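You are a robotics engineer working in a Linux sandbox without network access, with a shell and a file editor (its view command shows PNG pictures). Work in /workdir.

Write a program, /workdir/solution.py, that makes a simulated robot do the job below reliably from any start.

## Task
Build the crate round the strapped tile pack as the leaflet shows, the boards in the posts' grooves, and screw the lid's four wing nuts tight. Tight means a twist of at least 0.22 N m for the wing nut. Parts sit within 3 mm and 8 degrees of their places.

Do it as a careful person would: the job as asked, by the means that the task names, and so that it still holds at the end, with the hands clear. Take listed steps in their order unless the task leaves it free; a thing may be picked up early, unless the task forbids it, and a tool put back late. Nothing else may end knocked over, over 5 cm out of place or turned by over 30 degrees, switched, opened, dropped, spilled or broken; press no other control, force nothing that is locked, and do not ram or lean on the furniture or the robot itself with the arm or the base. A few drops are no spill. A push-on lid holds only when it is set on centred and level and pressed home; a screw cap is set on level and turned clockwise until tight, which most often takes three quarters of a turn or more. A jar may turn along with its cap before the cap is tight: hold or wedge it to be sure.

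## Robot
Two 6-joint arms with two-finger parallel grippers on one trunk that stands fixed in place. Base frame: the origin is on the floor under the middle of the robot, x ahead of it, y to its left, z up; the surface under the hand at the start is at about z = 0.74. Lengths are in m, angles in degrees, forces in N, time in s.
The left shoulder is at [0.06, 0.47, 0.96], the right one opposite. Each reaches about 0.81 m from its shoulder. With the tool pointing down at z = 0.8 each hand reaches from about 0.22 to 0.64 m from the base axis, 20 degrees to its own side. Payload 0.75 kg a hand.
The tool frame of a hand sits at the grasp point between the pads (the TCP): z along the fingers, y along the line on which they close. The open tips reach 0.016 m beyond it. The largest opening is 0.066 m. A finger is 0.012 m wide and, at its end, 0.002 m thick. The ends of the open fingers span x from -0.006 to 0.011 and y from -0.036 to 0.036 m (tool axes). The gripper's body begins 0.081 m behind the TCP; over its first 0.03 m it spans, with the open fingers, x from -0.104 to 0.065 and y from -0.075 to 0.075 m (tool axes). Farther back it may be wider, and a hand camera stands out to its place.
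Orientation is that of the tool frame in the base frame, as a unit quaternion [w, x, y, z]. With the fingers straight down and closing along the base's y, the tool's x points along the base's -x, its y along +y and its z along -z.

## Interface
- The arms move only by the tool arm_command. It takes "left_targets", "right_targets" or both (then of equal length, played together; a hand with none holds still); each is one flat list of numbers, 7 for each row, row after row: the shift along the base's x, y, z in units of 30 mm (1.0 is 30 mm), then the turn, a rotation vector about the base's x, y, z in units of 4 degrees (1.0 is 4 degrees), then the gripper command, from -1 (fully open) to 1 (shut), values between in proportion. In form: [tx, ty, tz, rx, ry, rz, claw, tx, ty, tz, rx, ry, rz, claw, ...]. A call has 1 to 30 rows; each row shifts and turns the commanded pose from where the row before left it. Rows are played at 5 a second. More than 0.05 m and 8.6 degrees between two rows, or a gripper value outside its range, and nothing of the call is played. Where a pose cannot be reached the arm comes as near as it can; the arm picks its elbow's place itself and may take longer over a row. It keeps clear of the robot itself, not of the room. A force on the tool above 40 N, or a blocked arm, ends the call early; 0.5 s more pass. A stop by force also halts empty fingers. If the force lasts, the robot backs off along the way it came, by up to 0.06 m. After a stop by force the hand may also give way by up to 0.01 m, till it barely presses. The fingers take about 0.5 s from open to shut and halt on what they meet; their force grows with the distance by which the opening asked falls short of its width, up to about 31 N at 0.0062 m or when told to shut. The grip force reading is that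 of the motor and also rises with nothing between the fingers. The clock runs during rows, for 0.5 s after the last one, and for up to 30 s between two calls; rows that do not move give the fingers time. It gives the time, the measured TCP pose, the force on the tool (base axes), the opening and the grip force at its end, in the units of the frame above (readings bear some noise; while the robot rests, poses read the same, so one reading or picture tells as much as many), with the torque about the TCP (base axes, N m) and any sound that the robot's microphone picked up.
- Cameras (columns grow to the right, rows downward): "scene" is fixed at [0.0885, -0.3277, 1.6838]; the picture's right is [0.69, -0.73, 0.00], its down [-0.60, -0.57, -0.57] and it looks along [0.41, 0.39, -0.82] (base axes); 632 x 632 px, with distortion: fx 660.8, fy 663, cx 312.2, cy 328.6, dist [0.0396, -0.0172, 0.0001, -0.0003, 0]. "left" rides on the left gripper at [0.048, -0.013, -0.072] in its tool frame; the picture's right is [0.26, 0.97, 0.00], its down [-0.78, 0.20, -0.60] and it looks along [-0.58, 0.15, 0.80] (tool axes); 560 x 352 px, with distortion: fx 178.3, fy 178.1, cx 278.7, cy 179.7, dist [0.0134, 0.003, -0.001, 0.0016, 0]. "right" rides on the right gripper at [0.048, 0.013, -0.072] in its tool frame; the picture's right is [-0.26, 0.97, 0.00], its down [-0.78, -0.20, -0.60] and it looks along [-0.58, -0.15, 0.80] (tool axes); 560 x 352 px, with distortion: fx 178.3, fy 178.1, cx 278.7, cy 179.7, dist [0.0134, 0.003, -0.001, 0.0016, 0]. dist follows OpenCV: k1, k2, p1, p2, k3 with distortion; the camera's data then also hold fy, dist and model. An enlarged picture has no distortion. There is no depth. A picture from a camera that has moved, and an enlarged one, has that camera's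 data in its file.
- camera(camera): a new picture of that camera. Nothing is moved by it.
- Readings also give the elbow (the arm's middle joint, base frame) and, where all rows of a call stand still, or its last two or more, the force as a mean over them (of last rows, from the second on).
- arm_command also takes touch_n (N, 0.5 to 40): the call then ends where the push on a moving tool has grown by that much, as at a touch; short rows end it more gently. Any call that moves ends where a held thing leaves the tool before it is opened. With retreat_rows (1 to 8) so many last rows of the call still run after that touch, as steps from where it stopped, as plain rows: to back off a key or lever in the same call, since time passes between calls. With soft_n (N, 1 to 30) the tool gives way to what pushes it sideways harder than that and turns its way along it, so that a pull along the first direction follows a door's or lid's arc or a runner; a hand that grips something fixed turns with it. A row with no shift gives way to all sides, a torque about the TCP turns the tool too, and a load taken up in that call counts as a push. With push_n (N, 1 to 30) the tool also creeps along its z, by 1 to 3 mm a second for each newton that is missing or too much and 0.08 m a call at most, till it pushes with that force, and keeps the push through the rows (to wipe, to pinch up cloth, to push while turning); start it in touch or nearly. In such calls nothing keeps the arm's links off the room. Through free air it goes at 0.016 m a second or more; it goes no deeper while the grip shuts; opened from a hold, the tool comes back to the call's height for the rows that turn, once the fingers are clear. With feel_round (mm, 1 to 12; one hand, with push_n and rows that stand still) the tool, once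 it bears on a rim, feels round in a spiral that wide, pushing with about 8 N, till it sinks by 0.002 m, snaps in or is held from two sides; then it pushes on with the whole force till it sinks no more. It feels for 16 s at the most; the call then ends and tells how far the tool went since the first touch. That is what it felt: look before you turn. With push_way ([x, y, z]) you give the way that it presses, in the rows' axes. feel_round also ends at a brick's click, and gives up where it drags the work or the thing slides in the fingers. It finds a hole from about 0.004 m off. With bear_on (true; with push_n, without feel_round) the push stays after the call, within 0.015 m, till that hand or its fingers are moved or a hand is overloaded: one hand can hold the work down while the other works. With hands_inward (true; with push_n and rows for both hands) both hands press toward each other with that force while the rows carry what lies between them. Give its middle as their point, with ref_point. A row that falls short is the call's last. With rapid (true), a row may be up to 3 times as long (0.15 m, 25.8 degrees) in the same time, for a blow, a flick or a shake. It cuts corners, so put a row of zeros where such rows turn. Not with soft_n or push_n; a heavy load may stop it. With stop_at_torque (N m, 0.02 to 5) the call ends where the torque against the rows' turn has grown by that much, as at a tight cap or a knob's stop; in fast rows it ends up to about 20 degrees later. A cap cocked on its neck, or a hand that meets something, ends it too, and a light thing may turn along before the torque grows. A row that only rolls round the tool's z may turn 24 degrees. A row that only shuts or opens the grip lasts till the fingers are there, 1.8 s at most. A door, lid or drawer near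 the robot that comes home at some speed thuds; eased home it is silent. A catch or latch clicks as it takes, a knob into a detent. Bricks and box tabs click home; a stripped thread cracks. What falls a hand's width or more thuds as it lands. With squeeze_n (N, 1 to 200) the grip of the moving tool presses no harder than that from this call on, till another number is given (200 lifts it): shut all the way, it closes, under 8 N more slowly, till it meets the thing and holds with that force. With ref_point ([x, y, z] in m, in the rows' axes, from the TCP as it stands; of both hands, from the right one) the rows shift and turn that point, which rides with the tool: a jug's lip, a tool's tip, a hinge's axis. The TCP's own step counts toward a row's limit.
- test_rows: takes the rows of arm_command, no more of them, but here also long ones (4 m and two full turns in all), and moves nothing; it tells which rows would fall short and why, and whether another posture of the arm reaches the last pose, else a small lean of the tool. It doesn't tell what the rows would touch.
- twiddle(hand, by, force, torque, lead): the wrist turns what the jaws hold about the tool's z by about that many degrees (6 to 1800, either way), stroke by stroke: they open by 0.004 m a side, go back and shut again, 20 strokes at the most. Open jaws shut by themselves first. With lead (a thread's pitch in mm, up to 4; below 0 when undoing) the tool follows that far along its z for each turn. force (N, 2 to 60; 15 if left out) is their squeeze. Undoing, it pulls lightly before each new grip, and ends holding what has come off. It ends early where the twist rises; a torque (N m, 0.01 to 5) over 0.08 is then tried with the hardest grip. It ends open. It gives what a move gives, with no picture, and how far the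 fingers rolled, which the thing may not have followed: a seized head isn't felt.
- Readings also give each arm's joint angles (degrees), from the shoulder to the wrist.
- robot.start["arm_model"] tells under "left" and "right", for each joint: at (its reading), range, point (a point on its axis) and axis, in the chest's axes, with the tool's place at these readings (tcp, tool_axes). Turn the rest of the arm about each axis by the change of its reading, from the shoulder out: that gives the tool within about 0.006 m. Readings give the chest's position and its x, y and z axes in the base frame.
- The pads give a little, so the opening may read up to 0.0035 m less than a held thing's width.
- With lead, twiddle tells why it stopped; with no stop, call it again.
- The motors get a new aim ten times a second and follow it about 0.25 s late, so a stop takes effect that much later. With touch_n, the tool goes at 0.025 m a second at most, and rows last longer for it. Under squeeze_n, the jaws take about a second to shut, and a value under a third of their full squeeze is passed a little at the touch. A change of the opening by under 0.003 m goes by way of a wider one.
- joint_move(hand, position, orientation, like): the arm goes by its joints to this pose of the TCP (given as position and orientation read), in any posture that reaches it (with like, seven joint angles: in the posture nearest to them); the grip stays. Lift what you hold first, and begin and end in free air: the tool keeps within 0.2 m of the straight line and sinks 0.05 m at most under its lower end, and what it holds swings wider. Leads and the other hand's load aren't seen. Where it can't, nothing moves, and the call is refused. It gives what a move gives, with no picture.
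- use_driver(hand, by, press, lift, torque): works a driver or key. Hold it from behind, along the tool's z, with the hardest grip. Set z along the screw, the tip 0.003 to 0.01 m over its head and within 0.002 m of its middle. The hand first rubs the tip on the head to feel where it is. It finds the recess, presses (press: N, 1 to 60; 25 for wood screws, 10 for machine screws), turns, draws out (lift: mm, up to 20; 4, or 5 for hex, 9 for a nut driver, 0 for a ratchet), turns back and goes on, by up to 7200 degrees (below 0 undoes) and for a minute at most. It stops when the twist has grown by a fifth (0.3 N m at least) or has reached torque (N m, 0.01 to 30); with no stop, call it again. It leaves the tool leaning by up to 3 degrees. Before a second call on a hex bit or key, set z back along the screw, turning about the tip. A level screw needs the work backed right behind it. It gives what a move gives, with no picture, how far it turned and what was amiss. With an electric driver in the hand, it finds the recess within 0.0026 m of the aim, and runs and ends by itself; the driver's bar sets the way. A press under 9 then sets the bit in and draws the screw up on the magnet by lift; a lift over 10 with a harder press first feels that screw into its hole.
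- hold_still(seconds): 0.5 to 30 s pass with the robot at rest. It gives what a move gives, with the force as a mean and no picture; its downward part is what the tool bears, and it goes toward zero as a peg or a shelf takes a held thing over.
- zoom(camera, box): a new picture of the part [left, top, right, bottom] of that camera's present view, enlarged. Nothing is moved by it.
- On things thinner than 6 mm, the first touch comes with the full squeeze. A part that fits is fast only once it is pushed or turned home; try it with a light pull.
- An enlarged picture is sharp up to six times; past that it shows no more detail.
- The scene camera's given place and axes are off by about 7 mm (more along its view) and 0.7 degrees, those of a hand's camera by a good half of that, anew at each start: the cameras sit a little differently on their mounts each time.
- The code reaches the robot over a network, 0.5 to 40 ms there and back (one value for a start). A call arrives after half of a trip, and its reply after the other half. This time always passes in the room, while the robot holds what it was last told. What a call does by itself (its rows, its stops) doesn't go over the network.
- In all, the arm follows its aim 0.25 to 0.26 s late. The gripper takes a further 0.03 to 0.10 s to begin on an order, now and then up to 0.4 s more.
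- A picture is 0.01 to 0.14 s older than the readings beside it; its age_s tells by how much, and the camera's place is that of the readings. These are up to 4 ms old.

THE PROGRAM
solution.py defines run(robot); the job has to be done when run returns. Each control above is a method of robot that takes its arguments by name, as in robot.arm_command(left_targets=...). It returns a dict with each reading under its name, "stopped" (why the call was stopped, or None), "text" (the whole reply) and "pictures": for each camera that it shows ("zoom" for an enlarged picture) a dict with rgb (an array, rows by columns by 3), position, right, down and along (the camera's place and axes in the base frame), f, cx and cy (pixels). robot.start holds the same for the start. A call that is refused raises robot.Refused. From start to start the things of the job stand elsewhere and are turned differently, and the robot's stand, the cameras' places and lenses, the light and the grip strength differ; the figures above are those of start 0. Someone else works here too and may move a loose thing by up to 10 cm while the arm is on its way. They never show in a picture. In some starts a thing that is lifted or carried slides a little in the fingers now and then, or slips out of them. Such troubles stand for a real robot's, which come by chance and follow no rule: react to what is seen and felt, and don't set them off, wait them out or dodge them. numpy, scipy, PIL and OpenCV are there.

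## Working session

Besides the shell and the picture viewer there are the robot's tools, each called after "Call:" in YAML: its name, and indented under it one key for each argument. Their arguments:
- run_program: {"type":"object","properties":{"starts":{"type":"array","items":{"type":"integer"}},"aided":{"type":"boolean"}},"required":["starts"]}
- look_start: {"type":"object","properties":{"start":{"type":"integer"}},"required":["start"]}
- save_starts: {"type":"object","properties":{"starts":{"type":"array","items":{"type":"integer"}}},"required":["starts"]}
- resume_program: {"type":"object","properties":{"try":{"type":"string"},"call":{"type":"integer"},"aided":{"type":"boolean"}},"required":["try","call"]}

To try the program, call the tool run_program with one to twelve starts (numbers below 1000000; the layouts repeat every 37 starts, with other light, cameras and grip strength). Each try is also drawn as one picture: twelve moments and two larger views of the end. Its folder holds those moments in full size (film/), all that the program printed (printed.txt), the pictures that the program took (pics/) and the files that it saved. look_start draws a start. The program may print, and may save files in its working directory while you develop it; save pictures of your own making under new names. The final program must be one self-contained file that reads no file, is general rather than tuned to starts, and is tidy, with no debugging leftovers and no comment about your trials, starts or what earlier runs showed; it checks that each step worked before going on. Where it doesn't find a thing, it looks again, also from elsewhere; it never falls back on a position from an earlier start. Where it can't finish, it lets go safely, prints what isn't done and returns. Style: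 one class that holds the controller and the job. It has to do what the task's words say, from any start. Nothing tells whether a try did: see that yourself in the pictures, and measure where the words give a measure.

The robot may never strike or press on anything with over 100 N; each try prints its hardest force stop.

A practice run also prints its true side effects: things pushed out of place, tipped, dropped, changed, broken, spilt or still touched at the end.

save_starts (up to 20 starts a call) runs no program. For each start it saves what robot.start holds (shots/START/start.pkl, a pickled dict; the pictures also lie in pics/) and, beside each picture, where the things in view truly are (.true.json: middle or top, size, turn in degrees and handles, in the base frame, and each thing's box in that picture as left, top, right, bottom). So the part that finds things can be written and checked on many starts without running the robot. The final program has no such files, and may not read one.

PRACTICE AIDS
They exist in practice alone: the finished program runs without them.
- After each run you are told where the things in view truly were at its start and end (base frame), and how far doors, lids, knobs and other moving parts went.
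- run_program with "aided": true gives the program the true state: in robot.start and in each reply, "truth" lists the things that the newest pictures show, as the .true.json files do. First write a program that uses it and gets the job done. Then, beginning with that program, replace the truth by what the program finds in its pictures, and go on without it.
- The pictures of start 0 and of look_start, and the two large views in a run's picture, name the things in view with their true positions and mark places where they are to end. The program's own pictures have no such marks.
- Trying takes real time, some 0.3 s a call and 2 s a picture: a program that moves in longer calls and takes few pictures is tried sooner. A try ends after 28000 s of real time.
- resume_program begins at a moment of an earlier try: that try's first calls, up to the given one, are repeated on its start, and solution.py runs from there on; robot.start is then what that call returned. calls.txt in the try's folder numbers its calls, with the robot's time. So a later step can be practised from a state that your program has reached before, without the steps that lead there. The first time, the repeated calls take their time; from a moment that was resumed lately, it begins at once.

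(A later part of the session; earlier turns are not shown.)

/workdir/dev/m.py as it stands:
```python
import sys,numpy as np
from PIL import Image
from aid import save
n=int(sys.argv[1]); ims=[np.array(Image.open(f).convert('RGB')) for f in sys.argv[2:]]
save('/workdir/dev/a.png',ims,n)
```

Call:
run_program:
  starts: [18,19,21,22,23,24,27,28]

```text
start 18: the program ran to its end; ended at 1852 s after 1279 calls; force stops 0; side effects: none; picture: runs/044_start18/film.png
truly, at the start (base frame, m): crate base middle [0.37, -0.001, 0.815], turned 141.0 degrees; strapped tile pack middle [0.515, 0.348, 0.79], turned -22.0 degrees; grooved post middle [0.601, 0.117, 0.792], turned 133.0 degrees; grooved post middle [0.376, 0.399, 0.792], turned 60.0 degrees; grooved post middle [0.26, 0.18, 0.792], turned -40.0 degrees; grooved post middle [0.473, 0.443, 0.792], turned 25.0 degrees; long side board middle [0.372, 0.24, 0.774], turned -100.0 degrees; long side board middle [0.411, 0.233, 0.774], turned -100.0 degrees; long side board middle [0.45, 0.226, 0.774], turned -100.0 degrees; long side board middle [0.49, 0.219, 0.774], turned -100.0 degrees; short side board middle [0.272, -0.289, 0.774], turned -25.0 degrees; short side board middle [0.289, -0.252, 0.774], turned -25.0 degrees; short side board middle [0.306, -0.216, 0.774], turned -25.0 degrees; short side board middle [0.322, -0.179, 0.774], turned -25.0 degrees; crate lid middle [0.465, -0.249, 0.756], turned -94.0 degrees; wing nut middle [0.353, -0.465, 0.75], turned -174.0 degrees
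truly, at the end (base frame, m): crate base middle [0.321, -0.002, 0.815], turned 91.0 degrees; strapped tile pack middle [0.322, -0.001, 0.818], turned -89.0 degrees; grooved post middle [0.378, -0.076, 0.82], turned 92.0 degrees; grooved post middle [0.265, 0.073, 0.82], turned -90.0 degrees; grooved post middle [0.375, 0.074, 0.82], turned -179.0 degrees; grooved post middle [0.268, -0.077, 0.82], turned 0.0 degrees; long side board middle [0.266, -0.002, 0.794], turned 91.0 degrees; long side board middle [0.377, -0.001, 0.846], turned 91.0 degrees; long side board middle [0.267, -0.002, 0.846], turned 91.0 degrees; long side board middle [0.377, -0.002, 0.794], turned 91.0 degrees; short side board middle [0.32, 0.073, 0.846], turned -179.0 degrees; short side board middle [0.321, 0.073, 0.794], turned 1.0 degrees; short side board middle [0.323, -0.077, 0.794], turned 0.0 degrees; crate lid middle [0.322, -0.001, 0.888], turned -89.0 degrees; wing nut middle [0.375, 0.074, 0.89], turned -34.0 degrees; wing nut middle [0.377, -0.076, 0.89], turned 46.0 degrees
1279 1852s seated 18 cpu 140

start 19: the program ran to its end; ended at 1884 s after 1310 calls; force stops 0; side effects: none; picture: runs/044_start19/film.png
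truly, at the start (base frame, m): crate base middle [0.448, 0.01, 0.815], turned -68.0 degrees; strapped tile pack middle [0.47, 0.369, 0.79], turned -38.0 degrees; grooved post middle [0.278, 0.0, 0.792], turned -62.0 degrees; grooved post middle [0.378, 0.435, 0.792], turned -91.0 degrees; grooved post middle [0.664, 0.4, 0.792], turned -19.0 degrees; grooved post middle [0.587, 0.271, 0.792], turned 74.0 degrees; long side board middle [0.346, 0.268, 0.774], turned -107.0 degrees; long side board middle [0.384, 0.256, 0.774], turned -107.0 degrees; long side board middle [0.422, 0.244, 0.774], turned -107.0 degrees; long side board middle [0.46, 0.232, 0.774], turned -107.0 degrees; short side board middle [0.273, -0.286, 0.774], turned -5.0 degrees; short side board middle [0.277, -0.246, 0.774], turned -5.0 degrees; short side board middle [0.28, -0.206, 0.774], turned -5.0 degrees; short side board middle [0.283, -0.166, 0.774], turned -5.0 degrees; crate lid middle [0.518, -0.257, 0.756], turned -161.0 degrees; wing nut middle [0.465, -0.466, 0.75], turned 155.0 degrees
truly, at the end (base frame, m): crate base middle [0.329, 0.013, 0.815], turned -94.0 degrees; strapped tile pack middle [0.33, 0.013, 0.818], turned 86.0 degrees; grooved post middle [0.389, 0.083, 0.82], turned 178.0 degrees; grooved post middle [0.28, 0.092, 0.82], turned -94.0 degrees; grooved post middle [0.379, -0.066, 0.82], turned 85.0 degrees; grooved post middle [0.269, -0.058, 0.82], turned -5.0 degrees; long side board middle [0.384, 0.008, 0.846], turned 86.0 degrees; long side board middle [0.275, 0.017, 0.846], turned 86.0 degrees; long side board middle [0.384, 0.008, 0.794], turned 86.0 degrees; long side board middle [0.275, 0.017, 0.794], turned 86.0 degrees; short side board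 middle [0.334, 0.087, 0.794], turned -5.0 degrees; short side board middle [0.334, 0.087, 0.846], turned 175.0 degrees; short side board middle [0.325, -0.063, 0.846], turned -4.0 degrees; short side board middle [0.324, -0.062, 0.794], turned -4.0 degrees; crate lid middle [0.328, 0.012, 0.888], turned 86.0 degrees; wing nut middle [0.279, 0.091, 0.89], turned 168.0 degrees
1310 1884s seated 18 cpu 136

start 21: the program ran to its end; ended at 1871 s after 1386 calls; force stops 0; side effects: cr nut2 is still touched; picture: runs/044_start21/film.png
truly, at the start (base frame, m): crate base middle [0.541, -0.067, 0.815], turned -172.0 degrees; strapped tile pack middle [0.498, 0.304, 0.79], turned 13.0 degrees; grooved post middle [0.439, 0.077, 0.792], turned -133.0 degrees; grooved post middle [0.379, 0.297, 0.792], turned 159.0 degrees; grooved post middle [0.296, -0.043, 0.792], turned -61.0 degrees; grooved post middle [0.355, 0.227, 0.792], turned -65.0 degrees; long side board middle [0.525, 0.123, 0.774], turned -68.0 degrees; long side board middle [0.562, 0.138, 0.774], turned -68.0 degrees; long side board middle [0.599, 0.153, 0.774], turned -68.0 degrees; long side board middle [0.636, 0.168, 0.774], turned -68.0 degrees; short side board middle [0.319, -0.225, 0.774], turned 7.0 degrees; short side board middle [0.314, -0.185, 0.774], turned 7.0 degrees; short side board middle [0.309, -0.145, 0.774], turned 7.0 degrees; short side board middle [0.304, -0.106, 0.774], turned 7.0 degrees; crate lid middle [0.484, -0.292, 0.756], turned -100.0 degrees; wing nut middle [0.267, -0.443, 0.75], turned 99.0 degrees
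truly, at the end (base frame, m): crate base middle [0.331, 0.026, 0.815], turned 166.0 degrees; strapped tile pack middle [0.33, 0.025, 0.818], turned -15.0 degrees; grooved post middle [0.272, 0.097, 0.82], turned -105.0 degrees; grooved post middle [0.417, 0.061, 0.82], turned 166.0 degrees; grooved post middle [0.389, -0.046, 0.82], turned 75.0 degrees; grooved post middle [0.245, -0.008, 0.82], turned -9.0 degrees; long side board middle [0.345, 0.079, 0.794], turned 166.0 degrees; long side board middle [0.318, -0.027, 0.794], turned -15.0 degrees; long side board middle [0.345, 0.078, 0.846], turned 166.0 degrees; long side board middle [0.318, -0.027, 0.846], turned -15.0 degrees; short side board middle [0.404, 0.008, 0.846], turned -105.0 degrees; short side board middle [0.258, 0.045, 0.846], turned -105.0 degrees; short side board middle [0.404, 0.008, 0.794], turned -105.0 degrees; short side board middle [0.258, 0.045, 0.794], turned -105.0 degrees; crate lid middle [0.332, 0.025, 0.888], turned -15.0 degrees; wing nut middle [0.39, -0.046, 0.89], turned -77.0 degrees
638 810s TROUBLE the short board has slid in the fingers ['<lambda>', 'fill_seat', 'enter', 'insist_on_grip']
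1100 1482s TROUBLE the nut has slid in the fingers ['<lambda>', 'fill_seat', 'enter', 'insist_on_grip']
1244 1676s TROUBLE the nut does not go in ['<lambda>', 'fill_seat', 'enter']
1385 1869s TROUBLE the nut does not go in ['<lambda>', 'fill_seat', 'enter']
1386 1870s TROUBLE there is no room to put the nut down ['empty_hands']
1386 1870s TROUBLE there is no room to put the nut down ['empty_hands']
Not done: the wing nuts, because there is no room to put the nut down.
1386 1870s TROUBLE there is no room to put the nut down ['empty_hands']
1386 1870s TROUBLE there is no room to put the nut down ['empty_hands']
1386 1870s TROUBLE there is no room to put the nut down ['empty_hands']
1386 1870s TROUBLE there is no room to put the nut down ['empty_hands']
1386 1870s TROUBLE there is no room to put the nut down ['empty_hands']
The hands are not parked, because there is no room to put the nut down.
1386 1870s seated 16 cpu 186

start 22: the program ran to its end; ended at 1717 s after 1203 calls; force stops 0; side effects: none; picture: runs/044_start22/film.png
truly, at the start (base frame, m): crate base middle [0.472, 0.01, 0.815], turned -110.0 degrees; strapped tile pack middle [0.508, 0.391, 0.79], turned -5.0 degrees; grooved post middle [0.437, 0.174, 0.792], turned 105.0 degrees; grooved post middle [0.667, 0.088, 0.792], turned -150.0 degrees; grooved post middle [0.34, 0.344, 0.792], turned 83.0 degrees; grooved post middle [0.426, 0.225, 0.792], turned -179.0 degrees; long side board middle [0.533, 0.225, 0.774], turned -89.0 degrees; long side board middle [0.573, 0.225, 0.774], turned -89.0 degrees; long side board middle [0.613, 0.226, 0.774], turned -89.0 degrees; long side board middle [0.653, 0.227, 0.774], turned -89.0 degrees; short side board middle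 [0.41, -0.281, 0.774], turned 2.0 degrees; short side board middle [0.409, -0.241, 0.774], turned 2.0 degrees; short side board middle [0.407, -0.201, 0.774], turned 2.0 degrees; short side board middle [0.406, -0.161, 0.774], turned 2.0 degrees; crate lid middle [0.574, -0.235, 0.756], turned -84.0 degrees; wing nut middle [0.606, -0.445, 0.75], turned 2.0 degrees
truly, at the end (base frame, m): crate base middle [0.383, -0.04, 0.815], turned -116.0 degrees; strapped tile pack middle [0.383, -0.04, 0.818], turned -116.0 degrees; grooved post middle [0.366, 0.051, 0.82], turned -116.0 degrees; grooved post middle [0.4, -0.132, 0.82], turned 62.0 degrees; grooved post middle [0.301, -0.084, 0.82], turned -29.0 degrees; grooved post middle [0.465, 0.003, 0.82], turned 151.0 degrees; long side board middle [0.334, -0.017, 0.794], turned 65.0 degrees; long side board middle [0.433, -0.064, 0.794], turned -115.0 degrees; long side board middle [0.334, -0.016, 0.846], turned -115.0 degrees; long side board middle [0.432, -0.064, 0.846], turned -115.0 degrees; short side board middle [0.351, -0.108, 0.846], turned -25.0 degrees; short side board middle [0.35, -0.108, 0.794], turned -25.0 degrees; short side board middle [0.416, 0.028, 0.794], turned 155.0 degrees; crate lid middle [0.383, -0.04, 0.888], turned -116.0 degrees; wing nut middle [0.301, -0.084, 0.89], turned -143.0 degrees; wing nut middle [0.4, -0.132, 0.89], turned 9.0 degrees
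1142 1622s TROUBLE the nut does not get tight ['<lambda>', 'fill_seat', 'tighten', 'run_down']
1150 1633s TROUBLE the crate is not where it was ['<lambda>', 'fill_seat', 'tighten', 'measure', 'lose']
1172 1676s TROUBLE the left arm has met something ['<lambda>', 'fill_seat', 'tighten', 'run_down', 'set_spanner', 'come_over']
1186 1692s TROUBLE the left arm has met something ['<lambda>', 'fill_seat', 'tighten', 'run_down', 'set_spanner', 'come_over']
1200 1707s TROUBLE the left arm has met something ['<lambda>', 'fill_seat', 'tighten', 'run_down', 'set_spanner', 'come_over']
Not done: the wing nuts, because the left arm has met something.
1203 1718s seated 17 cpu 138

start 23: the program ran to its end; ended at 1350 s after 990 calls; force stops 1, the hardest at 40 N; side effects: none; picture: runs/044_start23/film.png
truly, at the start (base frame, m): crate base middle [0.357, 0.09, 0.815], turned 152.0 degrees; strapped tile pack middle [0.534, 0.452, 0.79], turned 29.0 degrees; grooved post middle [0.418, 0.247, 0.792], turned -138.0 degrees; grooved post middle [0.37, 0.512, 0.792], turned -73.0 degrees; grooved post middle [0.491, 0.294, 0.792], turned 9.0 degrees; long side board middle [0.31, 0.386, 0.774], turned -104.0 degrees; long side board middle [0.349, 0.377, 0.774], turned -104.0 degrees; long side board middle [0.388, 0.367, 0.774], turned -104.0 degrees; long side board middle [0.426, 0.357, 0.774], turned -104.0 degrees; short side board middle [0.288, -0.19, 0.774], turned 2.0 degrees; short side board middle [0.286, -0.151, 0.774], turned 2.0 degrees; short side board middle [0.284, -0.111, 0.774], turned 2.0 degrees; short side board middle [0.283, -0.071, 0.774], turned 2.0 degrees; crate lid middle [0.457, -0.164, 0.756], turned -86.0 degrees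; wing nut middle [0.614, -0.267, 0.75], turned -3.0 degrees; wing nut middle [0.228, -0.366, 0.75], turned 77.0 degrees
truly, at the end (base frame, m): crate base middle [0.315, 0.132, 0.815], turned 179.0 degrees; strapped tile pack middle [0.316, 0.131, 0.818], turned -1.0 degrees; grooved post middle [0.239, 0.079, 0.82], turned -4.0 degrees; grooved post middle [0.391, 0.185, 0.82], turned 178.0 degrees; grooved post middle [0.389, 0.076, 0.82], turned 86.0 degrees; grooved post middle [0.242, 0.188, 0.82], turned -93.0 degrees; long side board middle [0.317, 0.187, 0.846], turned 179.0 degrees; long side board middle [0.316, 0.187, 0.794], turned 179.0 degrees; long side board middle [0.314, 0.077, 0.794], turned 179.0 degrees; long side board middle [0.314, 0.078, 0.846], turned 179.0 degrees; short side board middle [0.241, 0.134, 0.846], turned 89.0 degrees; short side board middle [0.241, 0.134, 0.794], turned 89.0 degrees; crate lid middle [0.315, 0.133, 0.888], turned -1.0 degrees; wing nut middle [0.614, -0.267, 0.75], turned -3.0 degrees; wing nut middle [0.228, -0.366, 0.75], turned 77.0 degrees; wing nut middle [0.263, -0.266, 0.75], turned 84.0 degrees
887 1203s TROUBLE no free way for the left arm ['<lambda>', 'fill_seat', 'approach', 'travel']
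964 1311s TROUBLE the nut is not where it was ['<lambda>', 'fill_seat', 'within_grasp', 'relay', 'pick', 'grasp', 'refit', 'lose']
969 1318s TROUBLE the nut is not where it was ['<lambda>', 'fill_seat', 'within_grasp', 'relay', 'pick', 'grasp', 'refit', 'lose']
978 1329s TROUBLE the nut is not where it was ['<lambda>', 'fill_seat', 'within_grasp', 'relay', 'pick', 'grasp', 'refit', 'lose']
983 1336s TROUBLE the nut is not where it was ['<lambda>', 'fill_seat', 'within_grasp', 'relay', 'pick', 'grasp', 'refit', 'lose']
988 1342s TROUBLE the nut is not where it was ['<lambda>', 'fill_seat', 'within_grasp', 'relay', 'pick', 'grasp', 'refit', 'lose']
Not done: the wing nuts, because the nut is not where it was.
990 1350s seated 14 cpu 151

start 24: the program ran to its end; ended at 2125 s after 1456 calls; force stops 0; side effects: none; picture: runs/044_start24/film.png
truly, at the start (base frame, m): crate base middle [0.441, 0.089, 0.815], turned -162.0 degrees; strapped tile pack middle [0.556, 0.444, 0.79], turned -2.0 degrees; grooved post middle [0.672, 0.397, 0.792], turned -102.0 degrees; grooved post middle [0.449, 0.524, 0.792], turned 81.0 degrees; grooved post middle [0.309, 0.314, 0.792], turned 86.0 degrees; grooved post middle [0.346, 0.382, 0.792], turned -69.0 degrees; long side board middle [0.46, 0.285, 0.774], turned -90.0 degrees; long side board middle [0.5, 0.285, 0.774], turned -90.0 degrees; long side board middle [0.54, 0.285, 0.774], turned -90.0 degrees; long side board middle [0.58, 0.285, 0.774], turned -90.0 degrees; short side board middle [0.326, -0.253, 0.774], turned -8.0 degrees; short side board middle [0.332, -0.213, 0.774], turned -8.0 degrees; short side board middle [0.337, -0.173, 0.774], turned -8.0 degrees; short side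 board middle [0.343, -0.134, 0.774], turned -8.0 degrees; crate lid middle [0.527, -0.136, 0.756], turned -90.0 degrees; wing nut middle [0.647, -0.233, 0.75], turned 0.0 degrees
truly, at the end (base frame, m): crate base middle [0.352, 0.084, 0.815], turned -133.0 degrees; strapped tile pack middle [0.352, 0.084, 0.818], turned -133.0 degrees; grooved post middle [0.34, -0.009, 0.82], turned 49.0 degrees; grooved post middle [0.443, 0.101, 0.82], turned 136.0 degrees; grooved post middle [0.362, 0.176, 0.82], turned -134.0 degrees; grooved post middle [0.261, 0.067, 0.82], turned -41.0 degrees; long side board middle [0.311, 0.121, 0.794], turned 47.0 degrees; long side board middle [0.311, 0.122, 0.846], turned 47.0 degrees; long side board middle [0.391, 0.046, 0.846], turned 47.0 degrees; long side board middle [0.392, 0.047, 0.794], turned 47.0 degrees; short side board middle [0.403, 0.138, 0.794], turned -43.0 degrees; short side board middle [0.301, 0.029, 0.794], turned -44.0 degrees; crate lid middle [0.351, 0.085, 0.888], turned -133.0 degrees; wing nut middle [0.26, 0.066, 0.89], turned 118.0 degrees; wing nut middle [0.443, 0.101, 0.89], turned 13.0 degrees; wing nut middle [0.34, -0.009, 0.89], turned 75.0 degrees
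315 412s TROUBLE the post has slid in the fingers ['<lambda>', 'fill_seat', 'enter', 'insist_on_grip']
868 1158s TROUBLE the lid has slipped out of the fingers ['<lambda>', 'fill_seat', 'enter', 'errors_at_mouth', 'measure', 'check_grip', 'load', 'lose']
902 1204s TROUBLE the lid is not where it was ['<lambda>', 'fill_seat', 'pick', 'grasp', 'refit', 'lose']
1456 2125s seated 18 cpu 140

start 27: the program ran to its end; ended at 1786 s after 1241 calls; force stops 0; side effects: none; picture: runs/044_start27/film.png
truly, at the start (base frame, m): crate base middle [0.308, -0.006, 0.815], turned 172.0 degrees; strapped tile pack middle [0.565, 0.33, 0.79], turned 28.0 degrees; grooved post middle [0.523, -0.096, 0.792], turned -138.0 degrees; grooved post middle [0.459, 0.448, 0.792], turned 130.0 degrees; grooved post middle [0.555, 0.166, 0.792], turned -167.0 degrees; grooved post middle [0.352, 0.367, 0.792], turned 76.0 degrees; long side board middle [0.335, 0.212, 0.774], turned -96.0 degrees; long side board middle [0.375, 0.208, 0.774], turned -96.0 degrees; long side board middle [0.415, 0.204, 0.774], turned -96.0 degrees; long side board middle [0.454, 0.199, 0.774], turned -96.0 degrees; short side board middle [0.285, -0.356, 0.774], turned 9.0 degrees; short side board middle [0.279, -0.317, 0.774], turned 9.0 degrees; short side board middle [0.273, -0.277, 0.774], turned 9.0 degrees; short side board middle [0.267, -0.238, 0.774], turned 9.0 degrees; crate lid middle [0.459, -0.311, 0.756], turned -95.0 degrees; wing nut middle [0.276, -0.485, 0.75], turned -42.0 degrees
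truly, at the end (base frame, m): crate base middle [0.314, 0.003, 0.815], turned -179.0 degrees; strapped tile pack middle [0.315, 0.004, 0.818], turned 1.0 degrees; grooved post middle [0.241, -0.053, 0.82], turned 7.0 degrees; grooved post middle [0.238, 0.057, 0.82], turned -89.0 degrees; grooved post middle [0.391, -0.05, 0.82], turned 89.0 degrees; grooved post middle [0.388, 0.06, 0.82], turned 179.0 degrees; long side board middle [0.314, 0.059, 0.794], turned -179.0 degrees; long side board middle [0.316, -0.051, 0.794], turned 1.0 degrees; long side board middle [0.313, 0.059, 0.846], turned -178.0 degrees; long side board middle [0.316, -0.05, 0.846], turned -179.0 degrees; short side board middle [0.238, 0.002, 0.794], turned 91.0 degrees; crate lid middle [0.315, 0.004, 0.888], turned -179.0 degrees; wing nut middle [0.24, -0.053, 0.89], turned 117.0 degrees; wing nut middle [0.388, 0.06, 0.89], turned 141.0 degrees; wing nut middle [0.238, 0.057, 0.89], turned 119.0 degrees; wing nut middle [0.39, -0.05, 0.89], turned 102.0 degrees
663 823s TROUBLE the long board has slid in the fingers ['<lambda>', 'fill_seat', 'enter', 'insist_on_grip']
703 883s TROUBLE the long board has slid in the fingers ['<lambda>', 'fill_seat', 'enter', 'insist_on_grip']
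1113 1568s TROUBLE the nut is not where it was ['<lambda>', 'fill_seat', 'within_grasp', 'relay', 'pick', 'grasp', 'refit', 'lose']
1241 1786s seated 18 cpu 138

start 28: the program ran to its end; ended at 1930 s after 1292 calls; force stops 0; side effects: none; picture: runs/044_start28/film.png
truly, at the start (base frame, m): crate base middle [0.501, -0.026, 0.815], turned 18.0 degrees; strapped tile pack middle [0.527, 0.425, 0.79], turned 0.0 degrees; grooved post middle [0.329, 0.061, 0.792], turned -172.0 degrees; grooved post middle [0.318, 0.362, 0.792], turned 160.0 degrees; grooved post middle [0.484, 0.366, 0.792], turned 50.0 degrees; grooved post middle [0.287, 0.477, 0.792], turned -160.0 degrees; long side board middle [0.44, 0.24, 0.774], turned -90.0 degrees; long side board middle [0.48, 0.241, 0.774], turned -90.0 degrees; long side board middle [0.52, 0.241, 0.774], turned -90.0 degrees; long side board middle [0.56, 0.241, 0.774], turned -90.0 degrees; short side board middle [0.313, -0.306, 0.774], turned 8.0 degrees; short side board middle [0.307, -0.266, 0.774], turned 8.0 degrees; short side board middle [0.301, -0.227, 0.774], turned 8.0 degrees; short side board middle [0.296, -0.187, 0.774], turned 8.0 degrees; crate lid middle [0.515, -0.245, 0.756], turned -90.0 degrees; wing nut middle [0.388, -0.351, 0.75], turned 106.0 degrees
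truly, at the end (base frame, m): crate base middle [0.329, 0.015, 0.815], turned 83.0 degrees; strapped tile pack middle [0.33, 0.015, 0.818], turned -97.0 degrees; grooved post middle [0.285, 0.096, 0.82], turned -100.0 degrees; grooved post middle [0.375, -0.065, 0.82], turned 82.0 degrees; grooved post middle [0.393, 0.083, 0.82], turned 174.0 degrees; grooved post middle [0.266, -0.052, 0.82], turned -6.0 degrees; long side board middle [0.385, 0.009, 0.846], turned 83.0 degrees; long side board middle [0.275, 0.022, 0.846], turned -97.0 degrees; long side board middle [0.385, 0.009, 0.794], turned 83.0 degrees; long side board middle [0.275, 0.022, 0.794], turned -97.0 degrees; short side board middle [0.339, 0.089, 0.846], turned 174.0 degrees; short side board middle [0.32, -0.059, 0.846], turned -7.0 degrees; short side board middle [0.339, 0.089, 0.794], turned 174.0 degrees; short side board middle [0.321, -0.059, 0.794], turned -7.0 degrees; crate lid middle [0.33, 0.014, 0.888], turned 83.0 degrees; wing nut middle [0.393, 0.083, 0.89], turned 4.0 degrees
204 272s TROUBLE the pack has slid in the fingers ['<lambda>', 'fill_seat', 'enter', 'insist_on_grip']
211 292s TROUBLE the pack has slipped out of the fingers ['empty_hands', 'set_down', 'check_grip', 'load', 'lose']
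1292 1930s seated 18 cpu 142
```

```bash
cd /workdir/runs; awk '$1>=1060' 044_start21/log.txt | grep -E "align|PLAN|RELAY|TROUBLE|grip|refit|stopped" | cut -c1-120 | head -120
```

```text
1062 1437s grip left [ 0.3 -0.   1.8][-0.2  0.   0.1] 0.52/0.40/115
1066 1454s grip left [0.2 0.3 0.4][0.5 0.  0. ] 0.54/0.48/115
1069 1454s align [[ 1.9  3.  19.7]]
1073 1459s grip left [0.2 0.3 0.5][0.1 0.  0. ] 0.54/0.47/115
1076 1459s align [[-0.3 -0.7  3.8]]
1078 1462s grip left [ 0.4 -0.9  1.2][-3.4 -0.  -0. ] 0.48/0.45/115
1081 1462s align [[-1.4  1.   2.6]]
1085 1467s grip left [0.4 0.1 0.8][-1. -0. -0.] 0.47/0.42/115
1088 1467s align [[-0.2 -0.4  6.4]]
1091 1478s grip left [ 0.1 -0.2  1.6][ 0.6 -0.   0. ] 0.24/0.11/107
1094 1478s align [[-1.1  1.6  1.1]]
1097 1482s grip left [ 0.8 -0.8  2.3][-8.2 -0.  -0. ] 0.32/0.20/108
1100 1482s align [[ 0.3 -1.4  6.3]]
1100 1482s TROUBLE the nut has slid in the fingers ['<lambda>', 'fill_seat', 'enter', 'insist_on_grip']
1104 1494s grip left [ 0.2 -0.2  2.1][ 0. -0. -0.] 0.19/0.12/108
1111 1502s refit nut [ 2.5 -0.4  1.4][ 0.1  0.  -0.7] 0.50/0.46/143
1111 1502s PLAN nut left tilt 0 [-75.  55. 140.] from [381.6 252. ] short 0 cost 2.3
1114 1505s refit nut [-0.  -0.1  0.5][-0.2  0.1  0.3] 0.37/0.31/142
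1117 1509s refit nut [-0.2  0.3  0.5][-0.2  0.1  0.1] 0.34/0.23/141
1121 1514s grip left [ 0.2 -0.2  0.4][-0.5  0.   0. ] 0.36/0.24/115
1125 1524s grip left [ 0.2  0.  -0. ][0.3 0.  0. ] 0.55/0.44/115
1128 1524s align [[-3.7 -0.6 18.2]]
1132 1530s grip left [0.2 0.2 0.4][-0.2  0.   0. ] 0.55/0.42/115
1135 1530s align [[1.7 0.3 4.8]]
1138 1534s grip left [0.2 0.3 0.5][0.1 0.  0. ] 0.58/0.45/115
1141 1534s align [[ 0.  -0.   5.9]]
1143 1537s grip left [0.1 0.1 2.3][ 1.5 -0.  -0. ] 0.34/0.24/115
1146 1537s align [[-1.6  0.9  1.8]]
1152 1546s grip left [0.2 0.3 1.3][-0.8 -0.  -0.1] 0.37/0.33/115
1155 1546s align [[ 1.  -0.   5.1]]
1158 1557s grip left [ 0.2 -0.1  1.7][-1.1  0.   0. ] 0.55/0.40/115
1161 1557s align [[ 1.3  1.  -0.9]]
1165 1562s grip left [0.2 0.3 0.4][0.5 0.  0. ] 0.55/0.43/115
1168 1562s align [[0.5 0.  4.6]]
1171 1573s grip left [ 0.2 -0.1  0.3][-0.4  0.   0. ] 0.56/0.46/115
1174 1573s align [[ 1.4  0.9 -1. ]]
1180 1582s grip left [0.2 0.2 0.1][0.8 0.  0. ] 0.56/0.51/115
1183 1582s align [[-0.8  1.1  4.7]]
1186 1593s grip left [ 0.2 -0.   1.1][-0.1  0.   0. ] 0.56/0.44/115
1189 1593s align [[ 1.3  1.  -1. ]]
1194 1600s grip left [0.2 0.3 0.5][0.6 0.  0. ] 0.55/0.47/115
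1197 1600s align [[0.1 0.1 4.3]]
1200 1610s grip left [ 0.2 -0.5  2.9][-1.4  0.1  0.1] 0.57/0.47/107
1203 1610s align [[-0.8 -0.2  2.7]]
1206 1621s grip left [ 0.1 -0.   0.2][-0.1  0.   0. ] 0.54/0.48/107
1209 1621s align [[-1.7  0.9  2.8]]
1212 1632s grip left [0.1 0.1 0.6][-0.4  0.  -0. ] 0.55/0.49/107
1215 1632s align [[-1.  -0.2  2.6]]
1218 1642s grip left [0.1 0.4 0.8][0.8 0.  0. ] 0.51/0.46/107
1221 1642s align [[-1.1 -0.3  2.7]]
1224 1652s grip left [ 0.1 -0.1  0.7][-0.6  0.   0. ] 0.56/0.47/107
1227 1652s align [[ 1.5  1.  -0.9]]
1233 1662s grip left [0.1 0.2 0.2][0.9 0.  0. ] 0.55/0.51/107
1236 1662s align [[-0.   1.3  4.8]]
1239 1672s grip left [0.1 0.2 1.6][-0.3  0.   0. ] 0.58/0.51/103
1242 1672s align [[ 1.5  1.2 -0.6]]
1244 1676s TROUBLE the nut does not go in ['<lambda>', 'fill_seat', 'enter']
1248 1690s grip left [ 0.3 -0.5 -0.6][-1.   0.1  0.1] 0.48/0.40/103
1254 1697s refit nut [-0.2 -0.4  0.5][-0.  -0.1  0.1] 0.31/0.27/142
1254 1697s PLAN nut left tilt 0 [-75.  55. 140.] from [379.9 248.7] short 0 cost 2.2
1257 1700s refit nut [0.1 0.7 0.9][-0.  -0.   0.2] 0.40/0.31/142
1260 1703s refit nut [-0.2 -0.2  0.3][-0.2 -0.  -0.2] 0.38/0.29/141
1264 1708s grip left [0.3 0.3 1. ][-0.5  0.   0. ] 0.44/0.35/115
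1268 1720s grip left [0.2 0.1 0.2][0.2 0.  0.1] 0.55/0.40/115
1271 1720s align [[ 0.4  0.7 19. ]]
1275 1726s grip left [0.2 0.2 0.3][0.3 0.  0. ] 0.57/0.46/115
1278 1726s align [[ 0.1 -0.1  5.6]]
1280 1729s grip left [0.2 2.  2.3][14.7  0.  -0. ] 0.28/0.11/107
1283 1729s align [[-1.6  0.8  1.8]]
1288 1736s grip left [ 0.1  2.5 -0.1][13.5  0.   0. ] 0.29/0.12/107
1291 1736s align [[-0.   0.2  4.4]]
1294 1747s grip left [0.2 0.  3.6][-0.7  0.   0. ] 0.60/0.51/107
1297 1747s align [[1.7 1.5 0. ]]
1300 1751s grip left [0.2 0.4 0.6][0.5 0.1 0. ] 0.61/0.52/107
1303 1751s align [[-0.2 -0.7  4.2]]
1306 1761s grip left [0.2 0.2 0.4][0.2 0.1 0.1] 0.60/0.54/107
1309 1761s align [[-0.9  1.8  3.3]]
1316 1772s grip left [0.2 0.3 0.6][0.2 0.1 0. ] 0.60/0.52/107
1319 1772s align [[-0.6 -0.7  4.2]]
1322 1783s grip left [0.2 0.3 0.5][0.3 0.1 0.1] 0.61/0.54/107
1325 1783s align [[-1.5  2.1  3.3]]
1328 1787s grip left [0.2 0.3 0.5][0.1 0.  0. ] 0.59/0.52/107
1331 1787s align [[-0.5 -0.6  5. ]]
1334 1797s grip left [ 0.2 -0.2  0.1][-0.9  0.   0. ] 0.58/0.50/107
1337 1797s align [[-0.9  1.7  3.3]]
1340 1802s grip left [0.2 0.3 0.5][0.1 0.  0. ] 0.58/0.50/107
1343 1802s align [[-0.1 -0.2  4.9]]
1346 1812s grip left [ 0.2 -0.   0.2][-0.4  0.   0. ] 0.58/0.50/107
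1349 1812s align [[-1.3  1.8  3.4]]
1354 1820s grip left [0.2 0.2 0.3][0.1 0.  0. ] 0.59/0.51/107
1357 1820s align [[ 0.4 -0.5  4.3]]
1360 1830s grip left [0.1 0.2 1. ][-0.5  0.   0. ] 0.56/0.51/103
1363 1830s align [[-1.3  1.3  3.5]]
1366 1841s grip left [0.2 0.1 2.4][-1.7 -0.  -0. ] 0.51/0.44/105
1369 1841s align [[-2.2  0.5  3.5]]
1372 1851s grip left [0.4 0.1 3.9][-0.3 -0.1 -0.1] 0.43/0.29/105
1375 1851s align [[0.8 1.2 0.7]]
1380 1859s grip left [0.4 0.3 0.8][-0.3 -0.  -0. ] 0.44/0.35/105
1383 1859s align [[-0.3 -0.1  5. ]]
1385 1869s TROUBLE the nut does not go in ['<lambda>', 'fill_seat', 'enter']
1386 1870s TROUBLE there is no room to put the nut down ['empty_hands']
1386 1870s TROUBLE there is no room to put the nut down ['empty_hands']
1386 1870s TROUBLE there is no room to put the nut down ['empty_hands']
1386 1870s TROUBLE there is no room to put the nut down ['empty_hands']
1386 1870s TROUBLE there is no room to put the nut down ['empty_hands']
1386 1870s TROUBLE there is no room to put the nut down ['empty_hands']
1386 1870s TROUBLE there is no room to put the nut down ['empty_hands']
```

```bash
cd /workdir/runs/044_start21; awk '$1>=1066 && $1<=1176' log.txt | grep -E "over|measure|align" | cut -c1-190; python3 ../../dev/m.py 2 dbg/{1141,1146,1161,1203}_measure.jpg
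```

```text
1069 1454s measure [-0.4  1.3 -2. ][-0.4  0.4  0.4] 0.47/564 | [ 0.3 -0.3 -0.5][ 0.  -0.   0.1] 0.54/446 | [0.1 0.3 1. ][-0.1  0.3 -0.2] 0.69/625 cam [0. 0. 0.][0. 0. 0.]
1069 1454s align [[ 1.9  3.  19.7]]
1071 1458s   over [[-0.9 -0.1 -2.7]] [ 0.   0.1 -0.1]
1072 1459s   over [[-0.1 -0.1 -0.5]] [-0.1 -0.  -0.1]
1076 1459s measure [-0.1  1.  -0.7][-0.3  0.3  0.4] 0.48/545 | [ 0.3 -0.5 -0.9][-0.3 -0.   0. ] 0.54/450 | [-0.   0.9  2. ][-0.2  0.6 -0.4] 0.67/616 cam [0. 0. 0.][0. 0. 0.]
1076 1459s align [[-0.3 -0.7  3.8]]
1081 1462s measure [-0.6  1.3 -2. ][-0.4  0.3  0.5] 0.49/535 | [ 0.4 -0.2 -0.4][-0.3 -0.1 -0. ] 0.47/450 | [0.3 0.3 0.6][-0.   0.5 -0.3] 0.68/611 cam [0. 0. 0.][0. 0. 0.]
1081 1462s align [[-1.4  1.   2.6]]
1083 1465s   over [[ 0.5  0.4 -0. ]] [0.1 0.1 0.2]
1084 1467s   over [[-0.1 -0.5 -0.9]] [-0.1 -0.1 -0.1]
1088 1467s measure [-0.1  1.6 -2. ][-0.3  0.2  0.5] 0.47/550 | [ 0.3 -0.1 -0.5][ 0.3 -0.1 -0. ] 0.48/450 | [0.2 0.4 1. ][-0.2  0.6 -0.2] 0.68/621 cam [0. 0. 0.][0. 0. 0.]
1088 1467s align [[-0.2 -0.4  6.4]]
1094 1478s measure [-0.6  1.3 -1.8][-0.4  0.3  0.4] 0.48/533 | [ 0.2 -0.2  2.5][-0.9 -0.1 -0. ] 0.29/418 | [0.3 0.3 0.8][-0.2  0.5 -0.3] 0.69/590 cam [0. 0. 0.][0. 0. 0.]
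1094 1478s align [[-1.1  1.6  1.1]]
1095 1480s   over [[-1.   0.8  0.9]] [0.2 0.  0. ]
1096 1482s   over [[ 0.2 -0.4 -0.6]] [ 0. -0. -0.]
1100 1482s measure [-0.2  1.4 -1.4][-0.3  0.3  0.5] 0.48/551 | [ 0.2  0.2 -1.1][ 1.3 -0.1 -0. ] 0.28/424 | [0.1 0.6 1.4][-0.3  0.5 -0.3] 0.69/611 cam [0. 0. 0.][0. 0. 0.]
1100 1482s align [[ 0.3 -1.4  6.3]]
1106 1497s   over [[ 0.4  0.6 -3.6]] [ 0.1 -0.2 -0. ]
1107 1499s   over [[ 0.5 -0.4  1.7]] [ 0.   0.2 -0.3]
1115 1507s   over [[-0.4 -0.3 -3.4]] [ 0.1 -0.1 -0.1]
1116 1509s   over [[ 0.8 -0.  -1. ]] [-0.   0.1  0.1]
1128 1524s measure [-0.4  0.8 -0.4][ 0.  -0.4  0. ] 0.49/564 | [ 0.2 -0.2 -0.4][ 0.1 -0.   0.1] 0.55/446 | [-0.   0.2  0.7][-0.   0.1 -0.1] 0.71/669 cam [0. 0. 0.][0. 0. 0.]
1128 1524s align [[-3.7 -0.6 18.2]]
1129 1526s   over [[-0.6 -0.3 -2.5]] [ 0.  -0.2 -0.1]
1130 1528s   over [[ 0.2  0.7 -0.3]] [ 0.1  0.2 -0.1]
1131 1530s   over [[-0.2  0.4 -0.3]] [-0.  -0.1 -0.1]
1135 1530s measure [-1.1  1.2 -1.2][-0.3  0.6  0.5] 0.46/531 | [ 0.3 -0.3 -0.6][-0.1  0.   0.1] 0.55/450 | [0.1 0.2 1.3][-0.1  0.2 -0.2] 0.68/657 cam [0. 0. 0.][0. 0. 0.]
1135 1530s align [[1.7 0.3 4.8]]
1136 1532s   over [[ 0.3  0.4 -0.6]] [ 0.  -0.1  0.3]
1137 1534s   over [[ 0.1  0.1 -0.3]] [-0.   0.1 -0.2]
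1141 1534s measure [-0.5  1.2 -1.4][-0.2  0.4  0.5] 0.46/536 | [ 0.2 -0.2 -0.3][-0.   0.   0.1] 0.57/446 | [0.  0.5 1.2][-0.3  0.4 -0.2] 0.68/665 cam [0. 0. 0.][0. 0. 0.]
1141 1534s align [[ 0.  -0.   5.9]]
1146 1537s measure [-0.4  1.  -1.8][-0.4  0.4  0.5] 0.47/522 | [ 0.1 -0.8 -1.1][-1.3 -0.1 -0.1] 0.38/446 | [0.1 0.4 0.6][-0.1  0.5 -0.2] 0.67/659 cam [0. 0. 0.][0. 0. 0.]
1146 1537s align [[-1.6  0.9  1.8]]
1147 1539s   over [[-0.4 -0.8  1. ]] [-0.   0.1 -0.2]
1148 1541s   over [[ 0.7 -0.2 -0.1]] [ 0.  -0.1  0.2]
1149 1543s   over [[-0.8  0.  -0.4]] [-0.  0.  0.]
1150 1544s   over [[-0.8 -0.2 -0.3]] [-0.2  0.  -0.1]
1151 1546s   over [[0.6 0.3 0.2]] [ 0.1 -0.   0. ]
1155 1546s measure [-0.5  1.3 -1.9][-0.4  0.4  0.6] 0.46/530 | [ 0.1 -0.6 -1.2][-0.2 -0.1 -0.1] 0.41/446 | [0.2 0.2 0.6][-0.1  0.5 -0.1] 0.69/661 cam [0. 0. 0.][0. 0. 0.]
1155 1546s align [[ 1.  -0.   5.1]]
1161 1557s measure [-0.9  1.  -1.8][-0.4  0.5  0.5] 0.47/511 | [ 0.2 -0.2 -0.4][-0.2  0.1  0.1] 0.54/446 | [0.1 0.4 0.7][-0.2  0.3 -0.2] 0.67/639 cam [0. 0. 0.][0. 0. 0.]
1161 1557s align [[ 1.3  1.  -0.9]]
1163 1561s   over [[-1.3 -0.5  0.5]] [0.1 0.1 0.2]
1164 1562s   over [[0. 0. 0.]] [ 0.  -0.5 -0.1]
1168 1562s measure [-0.4  1.2 -1.1][-0.2  0.4  0.5] 0.46/529 | [ 0.2 -0.  -0.1][-0.1  0.1  0.1] 0.54/446 | [-0.1  0.7  1.4][-0.3  0.4 -0.3] 0.67/665 cam [0. 0. 0.][0. 0. 0.]
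1168 1562s align [[0.5 0.  4.6]]
1174 1573s measure [-0.8  1.  -1.4][-0.3  0.5  0.6] 0.47/507 | [ 0.2 -0.2 -0.3][-0.2  0.   0.1] 0.55/446 | [0.  0.5 1. ][-0.2  0.3 -0.2] 0.67/641 cam [0. 0. 0.][0. 0. 0.]
1174 1573s align [[ 1.4  0.9 -1. ]]
1176 1577s   over [[ 0.7  0.6 -0.9]] [-0.1  0.3 -0.4]
```

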